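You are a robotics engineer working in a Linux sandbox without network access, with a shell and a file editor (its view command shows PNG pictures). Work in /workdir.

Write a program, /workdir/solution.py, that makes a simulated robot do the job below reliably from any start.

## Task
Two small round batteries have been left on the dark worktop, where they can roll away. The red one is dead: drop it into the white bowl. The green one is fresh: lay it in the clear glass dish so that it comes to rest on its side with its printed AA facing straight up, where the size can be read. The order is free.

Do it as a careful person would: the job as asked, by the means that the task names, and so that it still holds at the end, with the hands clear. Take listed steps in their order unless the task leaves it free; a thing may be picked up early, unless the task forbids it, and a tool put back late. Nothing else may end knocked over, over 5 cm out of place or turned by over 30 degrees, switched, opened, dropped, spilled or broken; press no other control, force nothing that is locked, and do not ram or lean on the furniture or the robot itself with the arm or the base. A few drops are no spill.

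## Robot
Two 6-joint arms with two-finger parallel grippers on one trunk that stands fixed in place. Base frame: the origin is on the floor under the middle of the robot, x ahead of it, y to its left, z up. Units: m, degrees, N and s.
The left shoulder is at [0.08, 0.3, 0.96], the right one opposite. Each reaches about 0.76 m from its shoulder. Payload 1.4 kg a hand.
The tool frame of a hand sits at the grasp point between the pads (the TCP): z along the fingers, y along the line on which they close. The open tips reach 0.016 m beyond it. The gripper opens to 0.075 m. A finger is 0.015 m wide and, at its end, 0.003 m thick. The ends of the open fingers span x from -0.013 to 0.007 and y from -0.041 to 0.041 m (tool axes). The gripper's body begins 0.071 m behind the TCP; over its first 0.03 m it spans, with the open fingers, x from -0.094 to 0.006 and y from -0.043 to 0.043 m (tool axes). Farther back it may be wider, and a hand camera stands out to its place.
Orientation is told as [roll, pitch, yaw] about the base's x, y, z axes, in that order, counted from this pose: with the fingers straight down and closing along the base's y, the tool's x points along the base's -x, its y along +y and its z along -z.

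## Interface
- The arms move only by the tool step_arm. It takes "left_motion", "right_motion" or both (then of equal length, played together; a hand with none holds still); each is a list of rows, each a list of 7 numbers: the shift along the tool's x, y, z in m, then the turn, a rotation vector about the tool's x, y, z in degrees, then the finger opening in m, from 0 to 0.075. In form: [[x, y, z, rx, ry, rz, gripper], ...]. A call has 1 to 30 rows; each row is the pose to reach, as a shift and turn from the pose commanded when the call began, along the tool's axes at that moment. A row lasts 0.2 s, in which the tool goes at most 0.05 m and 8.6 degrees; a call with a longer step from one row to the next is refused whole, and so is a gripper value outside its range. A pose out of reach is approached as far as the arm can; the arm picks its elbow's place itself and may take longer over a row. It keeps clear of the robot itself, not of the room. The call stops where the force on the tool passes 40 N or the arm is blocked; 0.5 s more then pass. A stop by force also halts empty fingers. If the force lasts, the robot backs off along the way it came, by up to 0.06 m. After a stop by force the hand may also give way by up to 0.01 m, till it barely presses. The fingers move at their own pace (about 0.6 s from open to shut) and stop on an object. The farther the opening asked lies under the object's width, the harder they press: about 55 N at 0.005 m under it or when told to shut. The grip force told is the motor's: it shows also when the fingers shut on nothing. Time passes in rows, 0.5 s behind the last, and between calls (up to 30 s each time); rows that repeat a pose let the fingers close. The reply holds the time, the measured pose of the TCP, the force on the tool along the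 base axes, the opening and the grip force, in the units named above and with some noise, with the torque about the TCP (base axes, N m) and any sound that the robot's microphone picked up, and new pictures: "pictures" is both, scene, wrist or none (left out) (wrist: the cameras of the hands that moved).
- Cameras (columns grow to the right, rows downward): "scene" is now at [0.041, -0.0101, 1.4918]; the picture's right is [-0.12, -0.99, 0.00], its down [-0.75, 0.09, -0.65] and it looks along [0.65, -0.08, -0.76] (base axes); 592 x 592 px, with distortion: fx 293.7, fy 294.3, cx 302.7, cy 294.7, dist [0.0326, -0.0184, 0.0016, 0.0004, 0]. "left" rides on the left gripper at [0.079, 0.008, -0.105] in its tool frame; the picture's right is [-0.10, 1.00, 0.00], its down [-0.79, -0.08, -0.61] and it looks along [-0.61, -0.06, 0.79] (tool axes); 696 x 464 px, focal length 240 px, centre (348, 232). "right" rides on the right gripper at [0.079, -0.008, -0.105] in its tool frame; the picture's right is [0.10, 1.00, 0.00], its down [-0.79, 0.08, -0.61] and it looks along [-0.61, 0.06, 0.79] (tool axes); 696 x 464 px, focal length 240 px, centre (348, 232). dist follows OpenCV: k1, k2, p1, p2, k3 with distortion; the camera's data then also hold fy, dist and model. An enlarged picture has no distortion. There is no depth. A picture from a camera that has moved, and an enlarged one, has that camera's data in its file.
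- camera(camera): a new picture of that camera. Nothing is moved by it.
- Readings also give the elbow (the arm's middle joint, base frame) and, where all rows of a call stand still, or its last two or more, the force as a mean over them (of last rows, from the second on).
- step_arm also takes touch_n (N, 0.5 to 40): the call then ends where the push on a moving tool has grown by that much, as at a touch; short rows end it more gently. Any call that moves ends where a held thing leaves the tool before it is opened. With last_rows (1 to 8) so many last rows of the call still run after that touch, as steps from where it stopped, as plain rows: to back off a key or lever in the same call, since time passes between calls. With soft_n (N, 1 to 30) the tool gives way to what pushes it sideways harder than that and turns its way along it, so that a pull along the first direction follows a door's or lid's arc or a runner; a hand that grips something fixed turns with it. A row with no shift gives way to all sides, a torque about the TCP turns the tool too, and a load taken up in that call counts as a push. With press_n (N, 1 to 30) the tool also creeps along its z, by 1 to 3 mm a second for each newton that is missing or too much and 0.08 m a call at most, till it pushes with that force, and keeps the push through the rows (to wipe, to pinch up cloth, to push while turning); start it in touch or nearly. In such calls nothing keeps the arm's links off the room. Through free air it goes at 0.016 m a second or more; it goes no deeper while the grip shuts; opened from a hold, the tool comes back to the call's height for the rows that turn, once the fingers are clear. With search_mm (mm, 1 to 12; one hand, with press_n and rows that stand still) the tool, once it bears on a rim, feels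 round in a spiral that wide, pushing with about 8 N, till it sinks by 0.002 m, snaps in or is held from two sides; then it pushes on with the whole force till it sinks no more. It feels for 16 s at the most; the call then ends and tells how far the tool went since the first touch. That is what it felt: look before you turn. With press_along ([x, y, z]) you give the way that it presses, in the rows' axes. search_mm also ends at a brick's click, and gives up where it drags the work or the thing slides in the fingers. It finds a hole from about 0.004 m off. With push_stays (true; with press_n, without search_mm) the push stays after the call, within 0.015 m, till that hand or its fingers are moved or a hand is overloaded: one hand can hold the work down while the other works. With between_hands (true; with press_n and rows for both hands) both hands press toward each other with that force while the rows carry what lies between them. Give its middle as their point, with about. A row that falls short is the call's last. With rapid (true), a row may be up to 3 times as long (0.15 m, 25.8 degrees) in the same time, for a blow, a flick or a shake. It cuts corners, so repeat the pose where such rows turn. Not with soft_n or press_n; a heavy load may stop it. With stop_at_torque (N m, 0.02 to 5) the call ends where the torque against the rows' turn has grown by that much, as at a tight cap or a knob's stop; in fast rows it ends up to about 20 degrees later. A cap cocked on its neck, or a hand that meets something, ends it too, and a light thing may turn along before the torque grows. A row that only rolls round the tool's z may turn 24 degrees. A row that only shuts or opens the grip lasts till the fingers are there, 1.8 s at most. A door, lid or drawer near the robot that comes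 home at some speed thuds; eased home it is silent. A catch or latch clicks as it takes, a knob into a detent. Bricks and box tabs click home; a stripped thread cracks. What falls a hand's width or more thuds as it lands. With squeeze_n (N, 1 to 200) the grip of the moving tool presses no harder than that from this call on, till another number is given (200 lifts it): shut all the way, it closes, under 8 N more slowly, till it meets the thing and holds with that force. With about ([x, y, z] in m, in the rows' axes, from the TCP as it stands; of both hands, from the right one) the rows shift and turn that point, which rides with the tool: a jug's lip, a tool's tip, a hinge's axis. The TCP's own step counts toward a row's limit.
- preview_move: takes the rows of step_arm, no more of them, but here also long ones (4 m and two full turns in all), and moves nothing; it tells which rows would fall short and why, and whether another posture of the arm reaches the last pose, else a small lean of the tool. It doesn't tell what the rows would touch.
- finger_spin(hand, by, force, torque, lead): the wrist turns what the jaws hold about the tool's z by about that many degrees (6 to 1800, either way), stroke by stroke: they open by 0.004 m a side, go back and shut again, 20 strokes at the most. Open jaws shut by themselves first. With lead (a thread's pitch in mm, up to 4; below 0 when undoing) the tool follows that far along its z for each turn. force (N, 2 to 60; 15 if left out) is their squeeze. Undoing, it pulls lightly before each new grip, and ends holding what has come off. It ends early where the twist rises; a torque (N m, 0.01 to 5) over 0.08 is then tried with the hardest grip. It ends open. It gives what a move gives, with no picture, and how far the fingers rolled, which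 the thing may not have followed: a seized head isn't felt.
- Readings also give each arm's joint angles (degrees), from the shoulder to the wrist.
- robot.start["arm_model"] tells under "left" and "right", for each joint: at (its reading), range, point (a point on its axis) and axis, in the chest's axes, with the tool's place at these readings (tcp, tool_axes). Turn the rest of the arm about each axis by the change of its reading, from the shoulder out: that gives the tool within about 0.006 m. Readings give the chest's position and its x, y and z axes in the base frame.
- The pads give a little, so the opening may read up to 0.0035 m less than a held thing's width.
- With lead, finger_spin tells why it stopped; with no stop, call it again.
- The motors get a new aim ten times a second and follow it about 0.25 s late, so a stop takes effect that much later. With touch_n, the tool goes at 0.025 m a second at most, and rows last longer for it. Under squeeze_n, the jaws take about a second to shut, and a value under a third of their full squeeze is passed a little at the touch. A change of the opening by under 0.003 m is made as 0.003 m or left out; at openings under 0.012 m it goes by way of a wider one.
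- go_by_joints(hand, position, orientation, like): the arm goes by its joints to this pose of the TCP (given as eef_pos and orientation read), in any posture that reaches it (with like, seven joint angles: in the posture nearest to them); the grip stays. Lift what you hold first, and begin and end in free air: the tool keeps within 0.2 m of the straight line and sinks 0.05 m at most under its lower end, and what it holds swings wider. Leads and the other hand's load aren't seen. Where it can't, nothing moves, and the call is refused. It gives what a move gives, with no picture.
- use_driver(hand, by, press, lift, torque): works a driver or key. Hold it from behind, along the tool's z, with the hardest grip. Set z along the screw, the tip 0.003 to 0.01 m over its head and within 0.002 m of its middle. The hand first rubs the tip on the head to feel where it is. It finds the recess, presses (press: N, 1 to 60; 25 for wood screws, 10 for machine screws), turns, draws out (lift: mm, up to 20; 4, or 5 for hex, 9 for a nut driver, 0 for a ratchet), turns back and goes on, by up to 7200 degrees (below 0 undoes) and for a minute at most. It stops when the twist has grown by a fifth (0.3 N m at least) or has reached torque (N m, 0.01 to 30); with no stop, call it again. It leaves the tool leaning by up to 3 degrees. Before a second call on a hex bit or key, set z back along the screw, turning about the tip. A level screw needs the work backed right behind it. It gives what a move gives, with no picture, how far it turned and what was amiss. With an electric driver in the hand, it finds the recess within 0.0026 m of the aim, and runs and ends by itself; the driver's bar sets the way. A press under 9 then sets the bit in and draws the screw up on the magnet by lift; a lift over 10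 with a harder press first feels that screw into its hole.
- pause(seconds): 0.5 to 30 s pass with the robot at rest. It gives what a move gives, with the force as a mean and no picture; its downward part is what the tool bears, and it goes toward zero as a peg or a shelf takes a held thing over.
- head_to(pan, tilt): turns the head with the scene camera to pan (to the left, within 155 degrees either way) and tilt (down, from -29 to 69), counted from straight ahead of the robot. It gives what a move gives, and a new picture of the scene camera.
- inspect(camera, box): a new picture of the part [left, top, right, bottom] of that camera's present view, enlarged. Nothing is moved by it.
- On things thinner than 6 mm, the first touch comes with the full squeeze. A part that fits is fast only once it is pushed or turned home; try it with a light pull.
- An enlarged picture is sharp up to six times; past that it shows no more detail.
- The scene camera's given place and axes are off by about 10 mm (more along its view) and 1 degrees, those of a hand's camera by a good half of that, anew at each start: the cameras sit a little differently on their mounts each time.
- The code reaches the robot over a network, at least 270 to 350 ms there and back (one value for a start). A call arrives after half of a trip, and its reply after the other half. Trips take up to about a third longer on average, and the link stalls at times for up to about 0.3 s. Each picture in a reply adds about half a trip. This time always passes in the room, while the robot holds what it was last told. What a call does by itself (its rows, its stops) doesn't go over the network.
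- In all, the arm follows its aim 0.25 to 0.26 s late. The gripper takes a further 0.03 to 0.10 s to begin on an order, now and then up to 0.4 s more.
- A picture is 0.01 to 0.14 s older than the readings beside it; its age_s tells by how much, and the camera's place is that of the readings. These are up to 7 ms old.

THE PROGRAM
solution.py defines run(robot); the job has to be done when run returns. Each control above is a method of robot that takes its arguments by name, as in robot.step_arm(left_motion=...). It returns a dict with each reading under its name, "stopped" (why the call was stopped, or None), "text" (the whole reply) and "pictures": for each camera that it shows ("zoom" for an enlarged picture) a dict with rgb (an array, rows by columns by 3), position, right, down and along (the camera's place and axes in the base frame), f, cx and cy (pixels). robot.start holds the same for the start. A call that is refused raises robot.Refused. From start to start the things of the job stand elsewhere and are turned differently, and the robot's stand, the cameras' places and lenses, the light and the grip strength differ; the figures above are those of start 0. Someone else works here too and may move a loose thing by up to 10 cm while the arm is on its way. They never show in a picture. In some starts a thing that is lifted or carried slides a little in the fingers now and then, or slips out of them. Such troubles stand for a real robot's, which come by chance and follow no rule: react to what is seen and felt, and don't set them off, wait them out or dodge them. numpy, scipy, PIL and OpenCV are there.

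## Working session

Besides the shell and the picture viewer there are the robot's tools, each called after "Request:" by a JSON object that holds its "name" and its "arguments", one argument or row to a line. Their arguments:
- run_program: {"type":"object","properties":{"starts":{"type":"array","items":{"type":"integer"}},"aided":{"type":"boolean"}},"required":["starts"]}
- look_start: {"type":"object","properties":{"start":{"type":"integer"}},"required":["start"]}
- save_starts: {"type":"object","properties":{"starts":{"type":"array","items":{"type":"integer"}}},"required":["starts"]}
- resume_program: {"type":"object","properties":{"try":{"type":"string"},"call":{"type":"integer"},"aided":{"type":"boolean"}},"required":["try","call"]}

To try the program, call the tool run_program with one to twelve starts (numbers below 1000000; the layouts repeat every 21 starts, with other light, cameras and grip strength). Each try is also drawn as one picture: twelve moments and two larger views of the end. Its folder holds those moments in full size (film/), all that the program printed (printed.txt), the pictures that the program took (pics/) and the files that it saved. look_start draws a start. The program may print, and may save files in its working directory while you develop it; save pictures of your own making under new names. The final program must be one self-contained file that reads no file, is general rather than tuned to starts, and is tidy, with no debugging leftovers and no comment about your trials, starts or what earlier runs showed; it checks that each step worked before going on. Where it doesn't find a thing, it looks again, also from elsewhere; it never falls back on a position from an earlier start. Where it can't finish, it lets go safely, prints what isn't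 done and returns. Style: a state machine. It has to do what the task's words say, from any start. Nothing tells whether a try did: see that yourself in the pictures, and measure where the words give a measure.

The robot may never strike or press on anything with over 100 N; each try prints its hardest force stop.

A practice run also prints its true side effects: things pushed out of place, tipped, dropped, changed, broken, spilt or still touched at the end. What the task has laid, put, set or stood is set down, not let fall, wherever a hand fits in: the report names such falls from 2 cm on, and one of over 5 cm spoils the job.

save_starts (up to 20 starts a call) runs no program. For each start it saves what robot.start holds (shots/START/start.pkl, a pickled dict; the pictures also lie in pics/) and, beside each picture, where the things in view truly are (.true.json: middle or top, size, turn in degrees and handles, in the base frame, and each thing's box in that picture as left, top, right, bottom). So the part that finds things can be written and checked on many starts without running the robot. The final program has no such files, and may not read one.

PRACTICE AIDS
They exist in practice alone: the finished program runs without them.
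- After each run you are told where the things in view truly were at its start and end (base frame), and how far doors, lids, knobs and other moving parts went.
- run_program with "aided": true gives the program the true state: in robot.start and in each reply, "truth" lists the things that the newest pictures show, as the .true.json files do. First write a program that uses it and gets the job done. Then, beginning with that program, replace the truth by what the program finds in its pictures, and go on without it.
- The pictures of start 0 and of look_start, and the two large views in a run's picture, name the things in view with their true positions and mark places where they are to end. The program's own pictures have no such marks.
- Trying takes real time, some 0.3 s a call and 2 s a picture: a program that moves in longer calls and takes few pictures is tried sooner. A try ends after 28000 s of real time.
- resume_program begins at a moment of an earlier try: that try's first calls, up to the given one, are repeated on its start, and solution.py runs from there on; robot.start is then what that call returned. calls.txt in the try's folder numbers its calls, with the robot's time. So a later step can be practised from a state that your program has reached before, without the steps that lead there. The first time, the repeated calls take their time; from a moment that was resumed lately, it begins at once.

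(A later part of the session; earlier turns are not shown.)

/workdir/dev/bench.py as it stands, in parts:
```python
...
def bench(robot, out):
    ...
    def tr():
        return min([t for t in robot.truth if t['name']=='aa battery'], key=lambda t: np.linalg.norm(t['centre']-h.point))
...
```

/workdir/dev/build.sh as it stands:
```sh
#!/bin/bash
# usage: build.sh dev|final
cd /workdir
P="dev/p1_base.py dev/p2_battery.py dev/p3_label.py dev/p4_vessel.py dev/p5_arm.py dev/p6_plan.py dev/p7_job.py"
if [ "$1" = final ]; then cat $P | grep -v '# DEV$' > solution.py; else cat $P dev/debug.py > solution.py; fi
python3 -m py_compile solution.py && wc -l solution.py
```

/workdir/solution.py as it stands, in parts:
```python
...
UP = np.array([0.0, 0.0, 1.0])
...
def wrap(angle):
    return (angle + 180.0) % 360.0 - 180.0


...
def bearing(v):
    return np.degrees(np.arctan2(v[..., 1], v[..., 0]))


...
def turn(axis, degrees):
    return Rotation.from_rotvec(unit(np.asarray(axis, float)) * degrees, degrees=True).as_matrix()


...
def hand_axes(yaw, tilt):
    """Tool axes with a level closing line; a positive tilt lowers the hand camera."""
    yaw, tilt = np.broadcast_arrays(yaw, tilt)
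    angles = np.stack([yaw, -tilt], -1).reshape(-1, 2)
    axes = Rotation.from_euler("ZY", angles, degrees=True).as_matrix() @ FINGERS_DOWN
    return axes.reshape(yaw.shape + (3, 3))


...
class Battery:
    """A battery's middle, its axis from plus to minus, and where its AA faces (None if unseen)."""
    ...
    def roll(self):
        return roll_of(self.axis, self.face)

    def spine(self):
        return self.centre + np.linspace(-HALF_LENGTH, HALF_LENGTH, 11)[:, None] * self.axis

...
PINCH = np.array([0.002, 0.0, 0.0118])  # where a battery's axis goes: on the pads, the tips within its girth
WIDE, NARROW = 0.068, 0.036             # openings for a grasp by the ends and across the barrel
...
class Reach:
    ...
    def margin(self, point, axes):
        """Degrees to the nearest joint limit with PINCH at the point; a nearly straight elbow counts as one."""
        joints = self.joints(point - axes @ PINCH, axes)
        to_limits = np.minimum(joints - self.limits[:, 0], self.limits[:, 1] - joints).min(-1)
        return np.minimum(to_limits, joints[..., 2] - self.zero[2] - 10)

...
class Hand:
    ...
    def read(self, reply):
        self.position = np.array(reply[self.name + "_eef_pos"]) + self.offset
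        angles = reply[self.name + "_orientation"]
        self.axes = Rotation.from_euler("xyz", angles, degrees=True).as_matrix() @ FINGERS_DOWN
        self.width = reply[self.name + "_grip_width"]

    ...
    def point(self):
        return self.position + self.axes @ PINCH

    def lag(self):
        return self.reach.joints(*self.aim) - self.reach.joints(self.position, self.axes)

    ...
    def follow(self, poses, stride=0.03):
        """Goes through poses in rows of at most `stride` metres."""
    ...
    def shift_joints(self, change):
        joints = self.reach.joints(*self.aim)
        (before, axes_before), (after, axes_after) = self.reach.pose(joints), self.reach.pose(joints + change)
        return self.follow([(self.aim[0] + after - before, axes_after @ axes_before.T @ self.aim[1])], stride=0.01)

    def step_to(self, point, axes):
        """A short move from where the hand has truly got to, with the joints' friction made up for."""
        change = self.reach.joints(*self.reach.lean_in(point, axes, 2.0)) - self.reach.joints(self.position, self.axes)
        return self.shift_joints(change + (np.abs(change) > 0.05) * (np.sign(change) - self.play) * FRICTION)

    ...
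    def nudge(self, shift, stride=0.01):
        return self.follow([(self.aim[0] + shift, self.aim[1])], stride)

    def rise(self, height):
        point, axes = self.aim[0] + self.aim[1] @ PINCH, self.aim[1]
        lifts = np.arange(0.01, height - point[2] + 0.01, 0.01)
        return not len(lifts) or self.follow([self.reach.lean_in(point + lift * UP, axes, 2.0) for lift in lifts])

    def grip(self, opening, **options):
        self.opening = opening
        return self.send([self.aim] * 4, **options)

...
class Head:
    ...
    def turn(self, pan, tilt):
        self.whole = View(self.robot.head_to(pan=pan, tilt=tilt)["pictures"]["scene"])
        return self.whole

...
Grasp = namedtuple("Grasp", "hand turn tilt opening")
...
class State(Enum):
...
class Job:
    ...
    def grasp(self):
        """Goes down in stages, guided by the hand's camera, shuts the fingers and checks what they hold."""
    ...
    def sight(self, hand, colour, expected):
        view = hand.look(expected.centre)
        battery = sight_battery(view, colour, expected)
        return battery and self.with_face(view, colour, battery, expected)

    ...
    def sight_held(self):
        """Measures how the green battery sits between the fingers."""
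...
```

Request:
{"name": "run_program", "arguments": {
  "starts": [22],
  "aided": true
}}

```text
start 22: the program ran to its end; ended at 996 s after 535 calls; force stops 0; side effects: none; picture: runs/011_start22/film.png
truly, at the start (base frame, m): aa battery middle [0.506, -0.115, 0.912], turned -100.0 degrees; glass dish top [0.487, -0.312, 0.91], turned -150.0 degrees; aa battery middle [0.572, -0.066, 0.912], turned 132.0 degrees; bowl top [0.446, 0.198, 0.912], turned 147.0 degrees; glass dish middle [0.487, -0.312, 0.928], turned -150.0 degrees; oven temperature dial middle [0.369, 0.53, 0.805], turned to -0.0 degrees (shut 0.0, open 260.0); white breakfast bowl middle [0.446, 0.198, 0.936], turned 147.0 degrees; mild coffee pod middle [0.667, -0.212, 0.922], turned 176.0 degrees; cutlery drawer middle [0.618, -0.115, 0.792], slid to 0.0 (shut 0.0, open 0.44); pen middle [0.578, -0.549, 0.909], turned -165.0 degrees; coffee tally sheet middle [0.56, -0.575, 0.905], its own corners [[0.421, -0.475, 0.905], [0.429, -0.685, 0.905], [0.699, -0.675, 0.905], [0.691, -0.465, 0.906]], 100% lying open; mild coffee pod middle [0.666, -0.157, 0.922], turned 178.0 degrees; drip grid middle [0.723, -0.375, 0.925], turned -90.0 degrees; long coffee pod middle [0.724, -0.212, 0.922], turned 178.0 degrees; long coffee pod middle [0.725, -0.158, 0.922], turned -177.0 degrees
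truly, at the end (base frame, m): aa battery middle [0.474, -0.317, 0.917], turned -75.0 degrees; glass dish top [0.485, -0.307, 0.91], turned -147.0 degrees; aa battery middle [0.572, -0.066, 0.912], turned 132.0 degrees; bowl top [0.446, 0.198, 0.912], turned 147.0 degrees; glass dish middle [0.485, -0.307, 0.928], turned -147.0 degrees; mild coffee pod middle [0.667, -0.212, 0.922], turned 176.0 degrees; mild coffee pod middle [0.666, -0.157, 0.922], turned 178.0 degrees; pen middle [0.578, -0.549, 0.909], turned -165.0 degrees; drip grid middle [0.723, -0.375, 0.925], turned -90.0 degrees; coffee tally sheet middle [0.56, -0.575, 0.905], its own corners [[0.421, -0.475, 0.905], [0.429, -0.685, 0.905], [0.699, -0.675, 0.905], [0.691, -0.465, 0.906]], 100% lying open; long coffee pod middle [0.724, -0.212, 0.922], turned 178.0 degrees; cutlery drawer middle [0.618, -0.115, 0.792], slid to 0.0 (shut 0.0, open 0.44); long coffee pod middle [0.725, -0.158, 0.922], turned -177.0 degrees; pod tray middle [0.75, -0.185, 0.925], turned 180.0 degrees; decaf coffee pod middle [0.781, -0.214, 0.922], turned -176.0 degrees; oven temperature dial middle [0.369, 0.53, 0.805], turned to -0.0 degrees (shut 0.0, open 260.0)
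truly, parts that move: oven temperature dial turns from 0 (shut) to 260 (open) degrees: -0 at the start, -0 to -0 on the way, -0 at the end; cutlery drawer slides from 0 (shut) to 440 (open) mm: 0 at the start, 0 to 0 on the way, 0 at the end; pod chamber lid turns from 0 (shut) to 85 (open) degrees: -0 at the start, -0 to -0 on the way, -0 at the end; small cup key slides from 0 (shut) to 3 (open) mm: -0 at the start, -0 to -0 on the way, -0 at the end; pan drawer slides from 0 (shut) to 440 (open) mm: 0 at the start, 0 to 0 on the way, 0 at the end; large cup key slides from 0 (shut) to 3 (open) mm: -0 at the start, -0 to -0 on the way, -0 at the end
s   tilt 5 lagz -0.7 z 1.1 handmove [-0.3  0.  -1.6] droll -0.6 truth 0.918 11 13 [-1.  0. -1.]
sb  tilt 28 lagz -3.1 z -1.3 handmove [1.9 1.8 0.6] droll 1.5 truth 0.919 12 13 [ 0.  0. -2.]
sq  tilt 15 lagz -11.1 z 1.3 handmove [ 0.3 -1.8  0.1] droll 30.5 truth 0.918 2 33 [-3.  2. -1.]
c   tilt 40 lagz -8.1 z 2.0 handmove [-1.6 -0.  -2.6] droll None truth 0.917 64 64 [0. 0. 0.]
cq  tilt 5 lagz -18.2 z 2.9 handmove [ 0.4  0.  -1.7] droll -4.7 truth 0.917 43 39 [0. 0. 0.]
s   tilt 15 lagz -4.0 z -1.8 handmove [0.8 1.  0.2] droll -52.7 truth 0.917 49 4 [7. 0. 0.]
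sb  tilt 40 lagz -5.3 z -1.9 handmove [-0.1  0.9  0. ] droll None truth 0.917 16 13 [0. 0. 0.]
sq  tilt 5 lagz -10.8 z 2.8 handmove [-0.2 -0.2 -1.7] droll -5.4 truth 0.917 8 13 [1. 0. 0.]
c   tilt 28 lagz -8.7 z 3.1 handmove [-2.1  0.7 -1.3] droll 1.5 truth 0.917 12 13 [0. 0. 0.]
cq  tilt 15 lagz -16.4 z 1.9 handmove [ 3.3 -2.1  0.2] droll 11.8 truth 0.917 2 13 [0. 3. 0.]
s   tilt 5 lagz -8.7 z 0.9 handmove [-0.1  0.2 -0.7] droll 43.2 truth 0.917 4 47 [-5.  2.  0.]
sb  tilt 28 lagz -2.8 z -2.3 handmove [1.2 1.7 0.2] droll 3.7 truth 0.918 62 64 [ 0. -2. -1.]
sq  tilt 15 lagz -11.1 z 4.1 handmove [-0.1  0.4 -2.8] droll None truth 0.917 56 111 [-7. -1.  0.]
c   tilt 40 lagz -4.2 z -1.1 handmove [2.8 0.8 1.1] droll None truth 0.919 142 141 [-1.  0. -2.]
cq  tilt 5 lagz -17.1 z 2.2 handmove [-0.2 -3.4  0.5] droll None truth 0.917 120 116 [0. 2. 0.]
s   tilt 15 lagz -1.1 z -1.3 handmove [ 1.4 -0.8  0.4] droll None truth 0.918 126 53 [ 9.  3. -1.]
sb  tilt 40 lagz -5.1 z 3.8 handmove [-0.   0.3 -0.3] droll None truth 0.919 79 92 [-1.  0. -2.]
sq  tilt 5 lagz -9.0 z 11.7 handmove [-0.5  0.6 -2.4] droll -0.6 truth 0.918 68 67 [ 0.  1. -1.]
c   tilt 28 lagz -2.8 z -2.5 handmove [1.  0.2 0.1] droll None truth 0.918 88 90 [ 0.  0. -1.]
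grasp failed
```

```bash
cd /workdir; python3 - <<'EOF'
s=open('dev/bench.py').read()
a=s.index("    k = 0\n")
s=s[:a]+'''    k = 0
    for rep in range(6):
      for variant in VARIANTS:
        for _ in range(3):
            if job.grasp() is State.CARRY: break
            print('grasp failed', file=out); h.opening = WIDE; h.rise(h.point[2]+0.04)
            sc.batteries['green'] = job.sight(h, 'green', sc.batteries['green']) or sc.batteries['green']
        else: return
        h.rise(h.point[2]+0.02); job.sight_held()
        tilt = (5, 28, 15, 15, 40, 5)[rep] ; k += 1
        yaw = bearing(D - h.reach.base) + (0, 20, -20)[k % 3]
        axes = hand_axes(yaw, tilt)
        if h.reach.margin(D, axes) < 4: tilt += 12; axes = hand_axes(yaw, tilt)
        path = job.planner.path(h, D, axes, 0.03, job.held.spine() - PINCH); h.rise(path[0][0][2] - 0.015); h.follow(path, stride=0.02)
        axes = turn(np.cross(axes[:, 1], UP), job.slant) @ axes
        if 'q' in variant: h.grip(0.0, squeeze_n=3)
        h.step_to(D + 0.012*UP, axes)
        print('VARIANT', variant)
        stalls = 0
        for _ in range(14):
            z = h.point[2]; h.nudge(-0.0025*UP)
            stalls = stalls + 1 if z - h.point[2] < 0.0007 else 0
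            if stalls == 2: break
        zc = h.point[2]; n = 0
        if variant[0] == 'u':
            while h.point[2] < zc + {'1': 0.0008, '2': 0.0025}[variant[1]] and n < 16: h.nudge(0.002*UP); n += 1
        else:
            h.grip(0.0, squeeze_n=1); h.nudge(-0.003*UP); h.shift_joints(-h.lag())
        h.grip(0.0)
        e = Battery(h.point, h.axes @ job.held.axis, h.axes @ job.held.face)
        b0 = job.sight(h, 'green', e); t0 = tr(); p0 = h.point; l0 = job.legible; lag = (h.aim[0]-h.position)*1000
        h.grip(h.width + 0.014)
        b1 = job.sight(h, 'green', e); t1 = tr(); l1 = job.legible
        print(f"{variant:3s} t{tilt} n{n} lag {lag[2]:.1f} zc {(zc-D[2])*1000:.1f} up {(p0[2]-zc)*1000:.1f} mv", np.round((h.point-p0)*1000,1), 'droll', round(wrap(b1.roll()-b0.roll()),1) if b0 and b1 and l0 and l1 else None, 'T', t0['centre'][2], t0['tilt'], t1['tilt'], np.round((np.array(t1['centre'])-t0['centre'])*1000), file=out)
        sc.batteries['green'] = b1 or e
        h.opening = WIDE; h.rise(h.point[2]+0.03)
        job.chosen = Grasp(h, sw, min(tilt, 28) if h.reach.margin(D, hand_axes(yaw, min(tilt, 28))) > 4 else tilt, WIDE)
VARIANTS = ['u1', 'u2', 'u1q', 't']
'''
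open('dev/bench.py','w').write(s)
EOF
dev/build.sh dev; cat dev/bench.py >> solution.py
```

```text
1198 solution.py
```

Request:
{"name": "run_program", "arguments": {
  "starts": [22,28],
  "aided": true
}}

```text
start 22: the program ran to its end; ended at 514 s after 296 calls; force stops 0; side effects: none; picture: runs/012_start22/film.png
truly, at the start (base frame, m): aa battery middle [0.506, -0.115, 0.912], turned -100.0 degrees; glass dish top [0.487, -0.312, 0.91], turned -150.0 degrees; aa battery middle [0.572, -0.066, 0.912], turned 132.0 degrees; bowl top [0.446, 0.198, 0.912], turned 147.0 degrees; glass dish middle [0.487, -0.312, 0.928], turned -150.0 degrees; oven temperature dial middle [0.369, 0.53, 0.805], turned to -0.0 degrees (shut 0.0, open 260.0); white breakfast bowl middle [0.446, 0.198, 0.936], turned 147.0 degrees; mild coffee pod middle [0.667, -0.212, 0.922], turned 176.0 degrees; cutlery drawer middle [0.618, -0.115, 0.792], slid to 0.0 (shut 0.0, open 0.44); pen middle [0.578, -0.549, 0.909], turned -165.0 degrees; coffee tally sheet middle [0.56, -0.575, 0.905], its own corners [[0.421, -0.475, 0.905], [0.429, -0.685, 0.905], [0.699, -0.675, 0.905], [0.691, -0.465, 0.906]], 100% lying open; mild coffee pod middle [0.666, -0.157, 0.922], turned 178.0 degrees; drip grid middle [0.723, -0.375, 0.925], turned -90.0 degrees; long coffee pod middle [0.724, -0.212, 0.922], turned 178.0 degrees; long coffee pod middle [0.725, -0.158, 0.922], turned -177.0 degrees
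truly, at the end (base frame, m): aa battery middle [0.478, -0.325, 0.917], turned -96.0 degrees; glass dish top [0.491, -0.321, 0.91], turned -154.0 degrees; aa battery middle [0.572, -0.066, 0.912], turned 132.0 degrees; bowl top [0.446, 0.198, 0.912], turned 147.0 degrees; glass dish middle [0.491, -0.321, 0.928], turned -154.0 degrees; mild coffee pod middle [0.667, -0.212, 0.922], turned 176.0 degrees; mild coffee pod middle [0.666, -0.157, 0.922], turned 178.0 degrees; pen middle [0.578, -0.549, 0.909], turned -165.0 degrees; drip grid middle [0.723, -0.375, 0.925], turned -90.0 degrees; coffee tally sheet middle [0.56, -0.575, 0.905], its own corners [[0.421, -0.475, 0.905], [0.429, -0.685, 0.905], [0.699, -0.675, 0.905], [0.691, -0.465, 0.906]], 100% lying open; long coffee pod middle [0.724, -0.212, 0.922], turned 178.0 degrees; pod chamber lid middle [0.729, -0.375, 1.132], turned to -0.0 degrees (shut 0.0, open 85.0); long coffee pod middle [0.725, -0.158, 0.922], turned -177.0 degrees; pod tray middle [0.75, -0.185, 0.925], turned 180.0 degrees; oven temperature dial middle [0.369, 0.53, 0.805], turned to -0.0 degrees (shut 0.0, open 260.0); cutlery drawer middle [0.618, -0.115, 0.792], slid to 0.0 (shut 0.0, open 0.44)
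truly, parts that move: oven temperature dial turns from 0 (shut) to 260 (open) degrees: -0 at the start, -0 to -0 on the way, -0 at the end; cutlery drawer slides from 0 (shut) to 440 (open) mm: 0 at the start, 0 to 0 on the way, 0 at the end; pod chamber lid turns from 0 (shut) to 85 (open) degrees: -0 at the start, -0 to -0 on the way, -0 at the end; small cup key slides from 0 (shut) to 3 (open) mm: -0 at the start, -0 to -0 on the way, -0 at the end; pan drawer slides from 0 (shut) to 440 (open) mm: 0 at the start, 0 to 0 on the way, 0 at the end; large cup key slides from 0 (shut) to 3 (open) mm: -0 at the start, -0 to -0 on the way, -0 at the end
u1  t5 n4 lag 6.7 zc 1.5 up 1.2 mv [-0.2 -0.3  2.9] droll -9.1 T 0.919 8 16 [ 1.  0. -2.]
u2  t5 n4 lag 4.5 zc 3.7 up 3.1 mv [-0.  -0.2  1.1] droll -1.2 T 0.921 11 13 [ 1.  1. -4.]
u1q t5 n5 lag -1.7 zc -1.1 up 1.9 mv [ 0.2 -0.3  0.2] droll 0.4 T 0.919 14 13 [ 0.  0. -2.]
t   t5 n0 lag -0.3 zc 0.3 up 0.1 mv [ 0.  -0.4 -0. ] droll -0.2 T 0.917 12 13 [0. 1. 0.]
u1  t28 n6 lag 6.0 zc 1.7 up 2.7 mv [0.8 0.1 2.9] droll 0.1 T 0.919 14 14 [ 0.  0. -2.]
grasp failed
u2  t28 n4 lag 23.2 zc 10.6 up 3.2 mv [0.1 0.2 0.5] droll 0.5 T 0.926 17 17 [ 0.  1. -9.]
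u1q t28 n5 lag 20.5 zc 0.1 up 1.9 mv [0.5 0.5 1.4] droll None T 0.918 12 13 [ 0.  0. -1.]
grasp failed
grasp failed
grasp failed

start 28: the program ran to its end; ended at 1186 s after 739 calls; force stops 0; side effects: none; picture: runs/012_start28/film.png
truly, at the start (base frame, m): aa battery middle [0.443, 0.059, 0.912], turned -74.0 degrees; glass dish top [0.449, -0.135, 0.91], turned 30.0 degrees; aa battery middle [0.553, 0.098, 0.912], turned -38.0 degrees; bowl top [0.467, 0.279, 0.912], turned 97.0 degrees; white breakfast bowl middle [0.467, 0.279, 0.936], turned 97.0 degrees; glass dish middle [0.449, -0.135, 0.928], turned 30.0 degrees; coffee tally sheet middle [0.56, -0.425, 0.905], its own corners [[0.421, -0.325, 0.905], [0.429, -0.535, 0.905], [0.699, -0.525, 0.905], [0.691, -0.315, 0.906]], 100% lying open; pen middle [0.578, -0.399, 0.909], turned -165.0 degrees; cutlery drawer middle [0.618, 0.035, 0.792], slid to 0.0 (shut 0.0, open 0.44); yellow onion middle [0.564, -0.619, 0.946], turned -81.0 degrees; drip grid middle [0.723, -0.225, 0.925], turned -90.0 degrees; snack bar middle [0.445, -0.62, 0.629], turned -88.0 degrees; mild coffee pod middle [0.667, -0.062, 0.922], turned 176.0 degrees; snack bar middle [0.445, -0.619, 0.609], turned -90.0 degrees; mild coffee pod middle [0.666, -0.007, 0.922], turned 178.0 degrees; snack bar middle [0.487, -0.621, 0.629], turned -92.0 degrees
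truly, at the end (base frame, m): aa battery middle [0.451, -0.137, 0.917], turned -70.0 degrees; glass dish top [0.47, -0.129, 0.91], turned 28.0 degrees; aa battery middle [0.553, 0.098, 0.912], turned -38.0 degrees; bowl top [0.467, 0.279, 0.912], turned 97.0 degrees; glass dish middle [0.47, -0.129, 0.928], turned 28.0 degrees; mild coffee pod middle [0.667, -0.062, 0.922], turned 176.0 degrees; mild coffee pod middle [0.666, -0.007, 0.922], turned 178.0 degrees; drip grid middle [0.723, -0.225, 0.925], turned -90.0 degrees; long coffee pod middle [0.724, -0.062, 0.922], turned 178.0 degrees; pen middle [0.578, -0.399, 0.909], turned -165.0 degrees; cutlery drawer middle [0.618, 0.035, 0.792], slid to 0.0 (shut 0.0, open 0.44); long coffee pod middle [0.725, -0.008, 0.922], turned -177.0 degrees; coffee tally sheet middle [0.56, -0.425, 0.905], its own corners [[0.421, -0.325, 0.905], [0.429, -0.535, 0.905], [0.699, -0.525, 0.905], [0.691, -0.315, 0.906]], 100% lying open; white breakfast bowl middle [0.467, 0.279, 0.936], turned 97.0 degrees; pod tray middle [0.75, -0.035, 0.925], turned 180.0 degrees; pod chamber lid middle [0.729, -0.225, 1.132], turned to -0.0 degrees (shut 0.0, open 85.0)
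truly, parts that move: cutlery drawer slides from 0 (shut) to 440 (open) mm: 0 at the start, 0 to 0 on the way, 0 at the end; pod chamber lid turns from 0 (shut) to 85 (open) degrees: -0 at the start, -0 to -0 on the way, -0 at the end; large cup key slides from 0 (shut) to 3 (open) mm: -0 at the start, -0 to -0 on the way, -0 at the end; small cup key slides from 0 (shut) to 3 (open) mm: -0 at the start, -0 to -0 on the way, -0 at the end; oven temperature dial turns from 0 (shut) to 260 (open) degrees: -0 at the start, -0 to -0 on the way, -0 at the end; pan drawer slides from 0 (shut) to 440 (open) mm: 0 at the start, 0 to 0 on the way, 0 at the end
u1  t5 n4 lag 3.7 zc -2.3 up 4.1 mv [-0.   0.2  0.2] droll -7.9 T 0.921 34 40 [ 0.  0. -4.]
u2  t5 n6 lag -0.3 zc -1.8 up 3.7 mv [ 0.2 -0.8  0. ] droll -1.6 T 0.92 42 43 [ 0.  0. -3.]
u1q t5 n3 lag 2.1 zc -0.4 up 3.3 mv [ 0.3 -0.2  0. ] droll 90.6 T 0.92 37 50 [33. 10. -3.]
grasp failed
t   t5 n0 lag -1.0 zc 3.3 up 0.6 mv [-0.   0.2 -0. ] droll 4.6 T 0.918 17 13 [-1.  0. -1.]
u1  t28 n7 lag 0.6 zc -0.8 up 1.9 mv [0.  0.3 1.2] droll -2.6 T 0.92 10 8 [ 0.  0. -3.]
u2  t28 n7 lag 6.7 zc -0.3 up 2.6 mv [0.6 0.5 2.3] droll 3.3 T 0.92 10 12 [ 0.  1. -3.]
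grasp failed
u1q t28 n4 lag 5.8 zc -0.1 up 1.3 mv [0.3 0.2 0.4] droll -2.6 T 0.919 14 12 [ 1.  0. -2.]
t   t28 n0 lag 0.7 zc 10.5 up -6.5 mv [ 0.1 -0.   0.1] droll 0.5 T 0.919 11 12 [ 0.  0. -2.]
u1  t15 n7 lag 1.4 zc -0.8 up 1.2 mv [0.4 0.1 1.6] droll 68.1 T 0.918 1 65 [-7. -3. -1.]
u2  t15 n6 lag 7.5 zc -0.7 up 4.2 mv [-0.1  0.   1.9] droll 4.8 T 0.921 67 73 [-1. -1. -4.]
u1q t15 n3 lag -0.3 zc 11.2 up 1.5 mv [0.  0.3 0.1] droll 1.7 T 0.929 63 65 [  0.   0. -12.]
t   t15 n0 lag -0.3 zc -0.2 up 0.0 mv [-0.  0.  0.] droll -2.1 T 0.917 66 64 [0. 0. 0.]
u1  t15 n5 lag 7.4 zc -0.2 up 2.0 mv [ 0.4 -0.4  1. ] droll 0.1 T 0.919 66 66 [ 0.  0. -2.]
u2  t15 n6 lag -0.6 zc -0.3 up 3.0 mv [-0.1 -0.   0. ] droll 177.0 T 0.92 63 114 [-23.   0.  -3.]
u1q t15 n7 lag 1.2 zc 0.7 up 0.8 mv [1.  0.1 1.4] droll -8.6 T 0.918 109 117 [ 1.  1. -1.]
t   t15 n0 lag -0.2 zc -0.0 up 0.4 mv [ 2.1 -0.9  0.5] droll -1.4 T 0.918 114 116 [-2.  3. -1.]
u1  t40 n6 lag 3.8 zc 1.8 up 1.2 mv [0.9 0.3 1.6] droll None T 0.919 93 89 [-1.  0. -2.]
u2  t40 n11 lag 10.1 zc -0.9 up 3.8 mv [ 0.4 -0.1  0.5] droll -1.3 T 0.921 78 79 [ 1.  0. -4.]
grasp failed
grasp failed
grasp failed
```

```bash
cd /workdir; grep -v 'vessel\|label\|^     #\|roll\|truth' runs/012_start22/log.txt | awk '/VARIANT/{c++} c>=5 && c<7' | cut -c1-200 | sed 's/  */ /g' | head -75
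```

```text
VARIANT u1
 r 337.8 2 [ 480. -317.1 927.4] q [-0.71 15.8 97.87 39.76 98.64 19.93] lag [-0.1 -0.68 0.4 -0.45 -0.18 0.34] play [-1. -0.9 1. -1. -1. 1. ] [3.5, 0.4, 0.5] 0.0494
 r 339.2 2 [ 479.5 -316.9 925.3] q [-0.68 15.77 98.38 39.27 98.65 19.96] lag [-0.13 -0.56 0.34 -0.51 -0.19 0.31] play [-1. -0.7 1. -1. -1. 1. ] [3.2, 0.7, 2.1] 0.0494
 r 340.5 2 [ 479.5 -317.1 923.8] q [-0.69 15.75 98.78 38.79 98.68 19.93] lag [-0.11 -0.45 0.39 -0.58 -0.22 0.34] play [-1. -0.5 1. -1. -1. 1. ] [3.4, 0.1, 0.9] 0.0494
 r 341.8 2 [ 480. -317. 921.6] q [-0.7 15.82 99.23 38.14 98.62 19.9 ] lag [-0.11 -0.41 0.38 -0.48 -0.15 0.37] play [-1. -0.4 1. -1. -1. 1. ] [3.1, -0.1, 0.4] 0.0494
 r 343.0 2 [ 480. -317.1 919.9] q [-0.71 15.73 99.84 37.42 98.63 19.94] lag [-0.09 -0.21 0.22 -0.31 -0.17 0.33] play [-1. -0.2 1. -1. -1. 1. ] [3.0, -0.5, 1.2] 0.0494
 r 344.4 2 [ 481. -317.2 919.2] q [-0.74 15.79 99.98 36.98 98.6 19.88] lag [-0.07 -0.16 0.51 -0.42 -0.13 0.39] play [-1. 0. 1. -1. -1. 1.] [3.9, -0.7, 0.8] 0.0494
 r 345.6 2 [ 482. -317.2 918.8] q [ -0.71 15.76 100.22 36.48 98.66 19.93] lag [-0.1 -0. 0.7 -0.46 -0.2 0.34] play [-1. 0.2 1. -1. -1. 1. ] [3.9, 0.5, 4.0] 0.0494
 r 346.9 2 [ 482.1 -317.2 919. ] q [ -0.71 15.77 100.16 36.53 98.66 19.93] lag [-0.1 -0.11 0.42 -0.08 -0.2 0.34] play [-1. 0.1 0.1 -0.2 -1. 1. ] [3.6, 0.7, 3.0] 0.0494
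 r 348.2 2 [ 482.1 -317.2 919.1] q [ -0.71 15.76 100.14 36.55 98.66 19.93] lag [-0.1 -0.2 0.09 0.34 -0.2 0.34] play [-1. -0.1 -0.7 0.6 -1. 1. ] [2.9, 0.5, 1.4] 0.0494
 r 349.5 2 [ 482.1 -317.3 919.2] q [ -0.73 15.76 100.12 36.57 98.65 19.91] lag [-0.08 -0.28 -0.24 0.76 -0.19 0.35] play [-1. -0.3 -1. 1. -1. 1. ] [-1.6, -0.8, -1.1] 0.0494
 r 350.8 2 [ 480.9 -317.4 919.6] q [-0.76 15.76 99.93 37.08 98.63 19.95] lag [-0.05 -0.37 -0.4 0.69 -0.17 0.32] play [-1. -0.4 -1. 1. -1. 1. ] [-1.8, 0.3, -2.4] 0.0494
 r 352.1 2 [ 478.7 -317.3 919.2] q [ -0.74 15.66 100. 37.54 98.65 19.95] lag [-0.07 -0.35 -0.83 0.67 -0.18 0.31] play [-1. -0.5 -1. 1. -1. 1. ] [-1.6, 0.4, -1.8] 0.0494
 r 353.3 2 [ 478.5 -317.3 920.9] q [-0.73 15.66 99.57 38.09 98.67 19.9 ] lag [-0.08 -0.43 -0.76 0.56 -0.2 0.37] play [-1. -0.7 -1. 1. -1. 1. ] [-0.4, -0.3, -2.6] 0.0494
 r 355.0 4 [ 478.6 -317.3 921.1] q [-0.73 15.67 99.51 38.14 98.67 19.9 ] lag [-0.08 -0.45 -0.7 0.51 -0.2 0.37] play [-1. -0.7 -1. 1. -1. 1. ] [0.0, -0.2, -2.5] 0.0494
 fit green [ 478.5 -317.6 916. ] -112.7 0.003 0.73 False
 r 360.7 4 [ 479.6 -317.2 923.9] q [-0.84 15.66 98.9 38.66 98.38 19.87] lag [ 0.03 -0.44 -0.08 -0.01 0.08 0.39] play [-1. -0.7 -1. 1. -1. 1. ] [-0.7, 0.6, -1.5] 0.0632
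 fit green [ 478.4 -317.7 913.8] -112.1 0.021 0.79 False
 r 365.2 4 [ 480. -316.2 950.6] q [-0.67 15.18 93.32 44.98 98.53 20.16] lag [-0.14 -0.75 -0.37 0.33 -0.06 0.11] play [-1. -1. -1. 1. -1. 1.] [-0.5, -0.8, -2.2] 0.0684
 r 366.5 2 [ 479.1 -318.8 949.7] q [ 0.3 15.65 92.91 45.55 101.41 19.35] lag [ 0.25 0.38 -0.1 0.21 0.64 -0.29] play [ 1. 1. -1. 1. 1. -1.] [-4.5, -1.2, -1.2] 0.0684
 fit green [ 476.8 -316.5 913.7] -113.5 0.045 0.82 False
 in tool [20. 2.2 30.8] True
 r 373.1 4 [ 477.9 -317.3 925.3] q [ 1.19 16.6 97.25 40.93 103.35 20.9 ] lag [ 0.38 0.4 0.61 -0.46 0.72 0.61] play [ 1. 1. 1. -1. 1. 1.] [1.5, -0.9, 2.1] 0.0684
 fit green [ 478.1 -316.3 913.7] -112.7 0.028 0.86 False
 in tool [ 5.9 1.7 10.6] True
 r 378.3 3 [ 478.2 -315.4 913.7] q [ 1.07 17.11 99.18 38.46 102.44 20.77] lag [-0.13 0.23 0.92 -0.83 -0.43 -0.38] play [-1. 1. 1. -1. -1. -1.] [0.8, 1.6, 0.9] 0.0684
 fit green [ 474.9 -326.9 914.2] 66.9 -0.032 0.61 False
 in tool [ -0.8 -11.6 1.1] True
STOP None ['right hand out of reach, approached as far as the arm can: row 19 (row 19: joint 4 at its end (1 is at the shoulder); short by 0.002 m and 7.0 degrees)']
 r 386.8 6 [ 465.1 -314.1 951.7] q [ -9.38 32.64 67.2 86.67 59.52 -103.68] lag [-0.06 -2.49 -0.37 -0.84 -0.96 0.64] play [-0.2 -1. 0.9 -1. -0.2 -0.2] [6.0, -1.6, 1.2] 0.0684
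 fit green [ 479.6 -313. 920.7] -97.6 0.007 0.88 False
 r 392.5 17 [ 478.4 -314.3 956. ] q [-1.14 13.89 93.99 44.07 93.07 5.18] lag [ 0.26 -2.1 -0.77 -0.61 0. 1.4 ] play [ 1. -0.1 -1. 0.4 1. 1. ] [2.7, -0.7, 0.7] 0.0684
 fit green [ 477.6 -316.1 913.9] -97.1 0.021 0.91 False
 in tool [21. -1.7 37. ] True
 r 396.1 5 [ 476.7 -316. 925.1] q [ -0.97 14.49 100.34 37.19 93.92 4.71] lag [ 0.27 -1.15 -0.56 -0.82 0.06 1. ] play [ 1. 1. 1. -1. 1. -1.] [-2.4, -0.6, 0.1] 0.0684
 fit green [ 479. -316.3 913.8] -95.8 0.015 0.82 False
 in tool [ 3.9 0.8 11.4] True
 r 399.3 3 [ 478.6 -315.9 915.2] q [ -1.24 15.2 101.77 34.85 92.98 3.67] lag [-0.02 -0.8 -0.75 -0.65 -0.79 0.96] play [-1. 1. 1. -1. -1. -1.] [0.8, 0.3, 2.3] 0.0684
 fit green [ 489.9 -319.4 908.6] -95.1 0.002 0.48 False
 fit green [ 479.5 -317.1 913.6] -96.7 0.017 0.59 True
 in tool [ 0.6 -0.3 1.8] False
 offset right [ 0.005 -0.001 0.005]
 r 401.5 2 [ 476.1 -315.7 918.2] q [ -1.19 15.19 101.66 35.59 93.06 3.74] lag [ 0.08 -1.38 -1.04 -0.84 -0.48 1.2 ] play [ 0. 0. -0. 0. 0. 0.] [-3.9, 0.8, -1.6] 0.0684
 r 404.3 4 [ 476.5 -315.9 918.7] q [ -1.22 15.17 101.6 35.57 93.05 3.71] lag [ 0.1 -1.36 -0.98 -0.82 -0.47 1.23] play [ 0. 0. -0. 0. 0. 0.] [-3.5, 0.1, -0.2] 0.0497
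 r 406.0 4 [ 476.6 -315.9 918.7] q [ -1.21 15.19 101.57 35.58 93.05 3.71] lag [ 0.1 -1.38 -0.95 -0.82 -0.47 1.23] play [ 0. 0. -0. 0. 0. 0.] [-3.1, 0.7, -1.0] 0.0497
 r 407.3 2 [ 476.9 -315.6 926.2] q [-1.18 15.23 99.65 37.85 93.04 3.75] lag [ 0.07 -1.79 -0.88 -0.88 -0.46 1.18] play [ 0. -0.6 -1. 1. 0. 0. ] [-2.8, 0.8, -1.8] 0.0494
 fit green [ 479.6 -316.5 921.6] -94.7 0.019 0.86 False
 held [-0.2 -0.2 5.8] [-0.018 -1. 0.008] 32.1
 r 411.0 3 [ 472.3 -319.4 922.1] q [-2.1 15.91 99.21 39.26 91.02 -0.81] lag [-0.29 -0.95 -1.06 -0.37 -1.01 0.8 ] play [-1. 1. -1. -0.3 -1. -1. ] [-1.9, 1.2, -0.3] 0.0494
 r 412.5 3 [ 478.5 -317.4 926.5] q [-1.96 15.48 99.26 37.85 90.79 -0.23] lag [-0.01 -2.43 -1.1 -1.05 -0.84 1.59] play [ 1. -1. -1. -1. -1. 1.] [2.8, -0.9, -2.5] 0.0494
VARIANT u2
 r 413.9 2 [ 479.1 -317.5 927. ] q [-1.97 15.43 99.29 37.67 90.78 -0.24] lag [ 0. -2.31 -0.65 -1.43 -0.83 1.6 ] play [ 1. -0.9 0.2 -1. -1. 1. ] [1.5, 0.0, -0.8] 0.0494
 r 415.2 2 [ 481.6 -317.2 927.7] q [-1.91 15.5 99.19 37.21 90.8 -0.19] lag [-0.06 -2.3 -0.07 -1.52 -0.86 1.55] play [ 1. -0.7 1. -1. -1. 1. ] [1.4, 0.4, -0.4] 0.0494
 r 416.4 2 [ 481.6 -317.5 927.7] q [-1.96 15.5 99.18 37.21 90.78 -0.23] lag [-0.01 -2.37 -0.45 -1.07 -0.83 1.59] play [ 1. -0.9 0. -0.2 -1. 1. ] [2.1, -0.6, -0.1] 0.0494
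 r 417.7 2 [ 480.2 -317.4 927.5] q [-1.95 15.46 99.2 37.54 90.79 -0.22] lag [-0.02 -2.38 -0.85 -0.96 -0.84 1.58] play [ 1. -1. -0.9 0.6 -1. 1. ] [0.0, 0.8, -2.0] 0.0494
 r 419.1 2 [ 480.9 -317.3 929.3] q [-1.93 15.45 98.82 37.82 90.8 -0.2 ] lag [-0.04 -2.43 -0.86 -0.8 -0.85 1.56] play [ 1. -1. -1. 1. -1. 1.] [-1.0, 0.3, -1.9] 0.0494
 r 420.4 2 [ 480.6 -317.3 930.5] q [-1.93 15.42 98.55 38.22 90.8 -0.2 ] lag [-0.04 -2.46 -0.98 -0.75 -0.85 1.57] play [ 1. -1. -1. 1. -1. 1.] [-0.1, -1.0, -2.3] 0.0494
 r 422.1 4 [ 480.7 -317.3 930.6] q [-1.93 15.44 98.51 38.25 90.8 -0.2 ] lag [-0.04 -2.47 -0.93 -0.78 -0.85 1.57] play [ 1. -1. -1. 1. -1. 1.] [-0.2, -0.1, -2.5] 0.0494
 fit green [ 484. -317.9 925.8] -91.4 0.018 0.88 False
 r 426.1 4 [ 481. -317.2 931. ] q [-2.01 15.4 98.49 38.21 90.56 -0.27] lag [ 0.04 -2.44 -0.91 -0.74 -0.61 1.63] play [ 1. -1. -1. 1. -1. 1.] [0.7, 0.8, -2.4] 0.0632
 fit green [ 483.1 -318. 917.3] -90.5 0.007 0.84 False
 r 429.4 2 [ 482.2 -317.1 940.9] q [-2.06 15.16 96.58 40.16 90.38 -0.23] lag [ 0.09 -2.41 -1.03 -0.46 -0.43 1.59] play [ 1. -1. -1. 1. -1. 1.] [-0.8, 0.1, -1.5] 0.0684
 r 430.9 3 [ 483.8 -319.4 954.3] q [-2.42 14.99 93.8 42.9 89.85 -1.95] lag [-0.2 -2.25 -0.87 -0.46 -0.85 1.06] play [-1. -1. -1. 1. -1. -1.] [-1.0, 1.1, -3.1] 0.0684
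 fit green [ 482.3 -319.3 916.9] -91.2 0.012 0.82 False
 in tool [19.5 0.8 32.4] True
 r 434.5 5 [ 482.3 -320.8 928.7] q [-2.58 15.45 99.08 37.16 90.05 -1.39] lag [-0.02 -0.86 -0.4 -1.1 -0.14 1.67] play [-1. 1. 1. -1. 1. 1.] [1.7, -0.7, 2.0] 0.0684
 fit green [ 483.3 -319.3 916.8] -90.6 0.01 0.88 False
 in tool [ 5.5 1.8 11.2] True
 r 437.6 3 [ 482.9 -317.7 917.1] q [ -2.42 16.58 100.12 35.6 89.32 -1.88] lag [ 0.19 -1.08 0.04 -1.61 -0.7 1.01] play [ 1. 1. 1. -1. -1. -1.] [0.6, -0.7, 1.9] 0.0684
 r 439.0 3 [ 483. -319.7 917.2] q [ -2.59 16.29 100.6 35.01 89.53 -2.01] lag [-0.03 -2.15 -0.18 -1.42 0.2 1.09] play [-1. -1. 1. -1. 1. -1.] [4.1, 0.7, 0.4] 0.0684
 fit green [ 484. -319.2 917.4] -90.6 0.008 0.61 False
 in tool [-0.6 0.7 0.8] True
 offset right [ 0.005 -0.001 0.005]
 r 441.4 2 [ 482.9 -318.5 917. ] q [ -2.41 16.25 100.63 35.02 89.56 -1.95] lag [-0.05 -1.51 -0.6 -0.88 -0.24 1.33] play [-0. 0. -0. 0. -0. 0.] [0.8, -0.1, 0.3] 0.0684
 r 444.4 4 [ 482.7 -319.9 916.9] q [ -2.57 16.23 100.68 34.98 89.63 -2. ] lag [ 0.11 -1.48 -0.66 -0.84 -0.31 1.38] play [-0. 0. -0. 0. -0. 0.] [0.3, 0.0, 0.1] 0.0497
```

```bash
cd /workdir; ls; ls dev runs; cat dev/build.sh; wc -l dev/*.py
```

```text
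__pycache__
dev
dev_old1
pics
runs
shots
solution.py
start0
dev:
bench.py
build.sh
debug.py
exp1.py
kin.py
lib0.py
mont.py
p1_base.py
p2_battery.py
p3_label.py
p4_vessel.py
p5_arm.py
p6_plan.py
p7_job.py
util.py

runs:
003_start0
004_start21
004_start22
004_start23
004_start24
004_start25
004_start26
004_start27
004_start28
004_start29
004_start30
004_start31
005_start22
006_start26
007_start26
008_start43
009_start22
010_start22
011_start22
012_start22
012_start28
#!/bin/bash
# usage: build.sh dev|final
cd /workdir
P="dev/p1_base.py dev/p2_battery.py dev/p3_label.py dev/p4_vessel.py dev/p5_arm.py dev/p6_plan.py dev/p7_job.py"
if [ "$1" = final ]; then cat $P | grep -v '# DEV$' > solution.py; else cat $P dev/debug.py > solution.py; fi
python3 -m py_compile solution.py && wc -l solution.py
   60 dev/bench.py
   28 dev/debug.py
   64 dev/exp1.py
   36 dev/kin.py
   31 dev/lib0.py
   14 dev/mont.py
  116 dev/p1_base.py
  139 dev/p2_battery.py
   54 dev/p3_label.py
   88 dev/p4_vessel.py
  236 dev/p5_arm.py
  191 dev/p6_plan.py
  346 dev/p7_job.py
   11 dev/util.py
 1414 total
```

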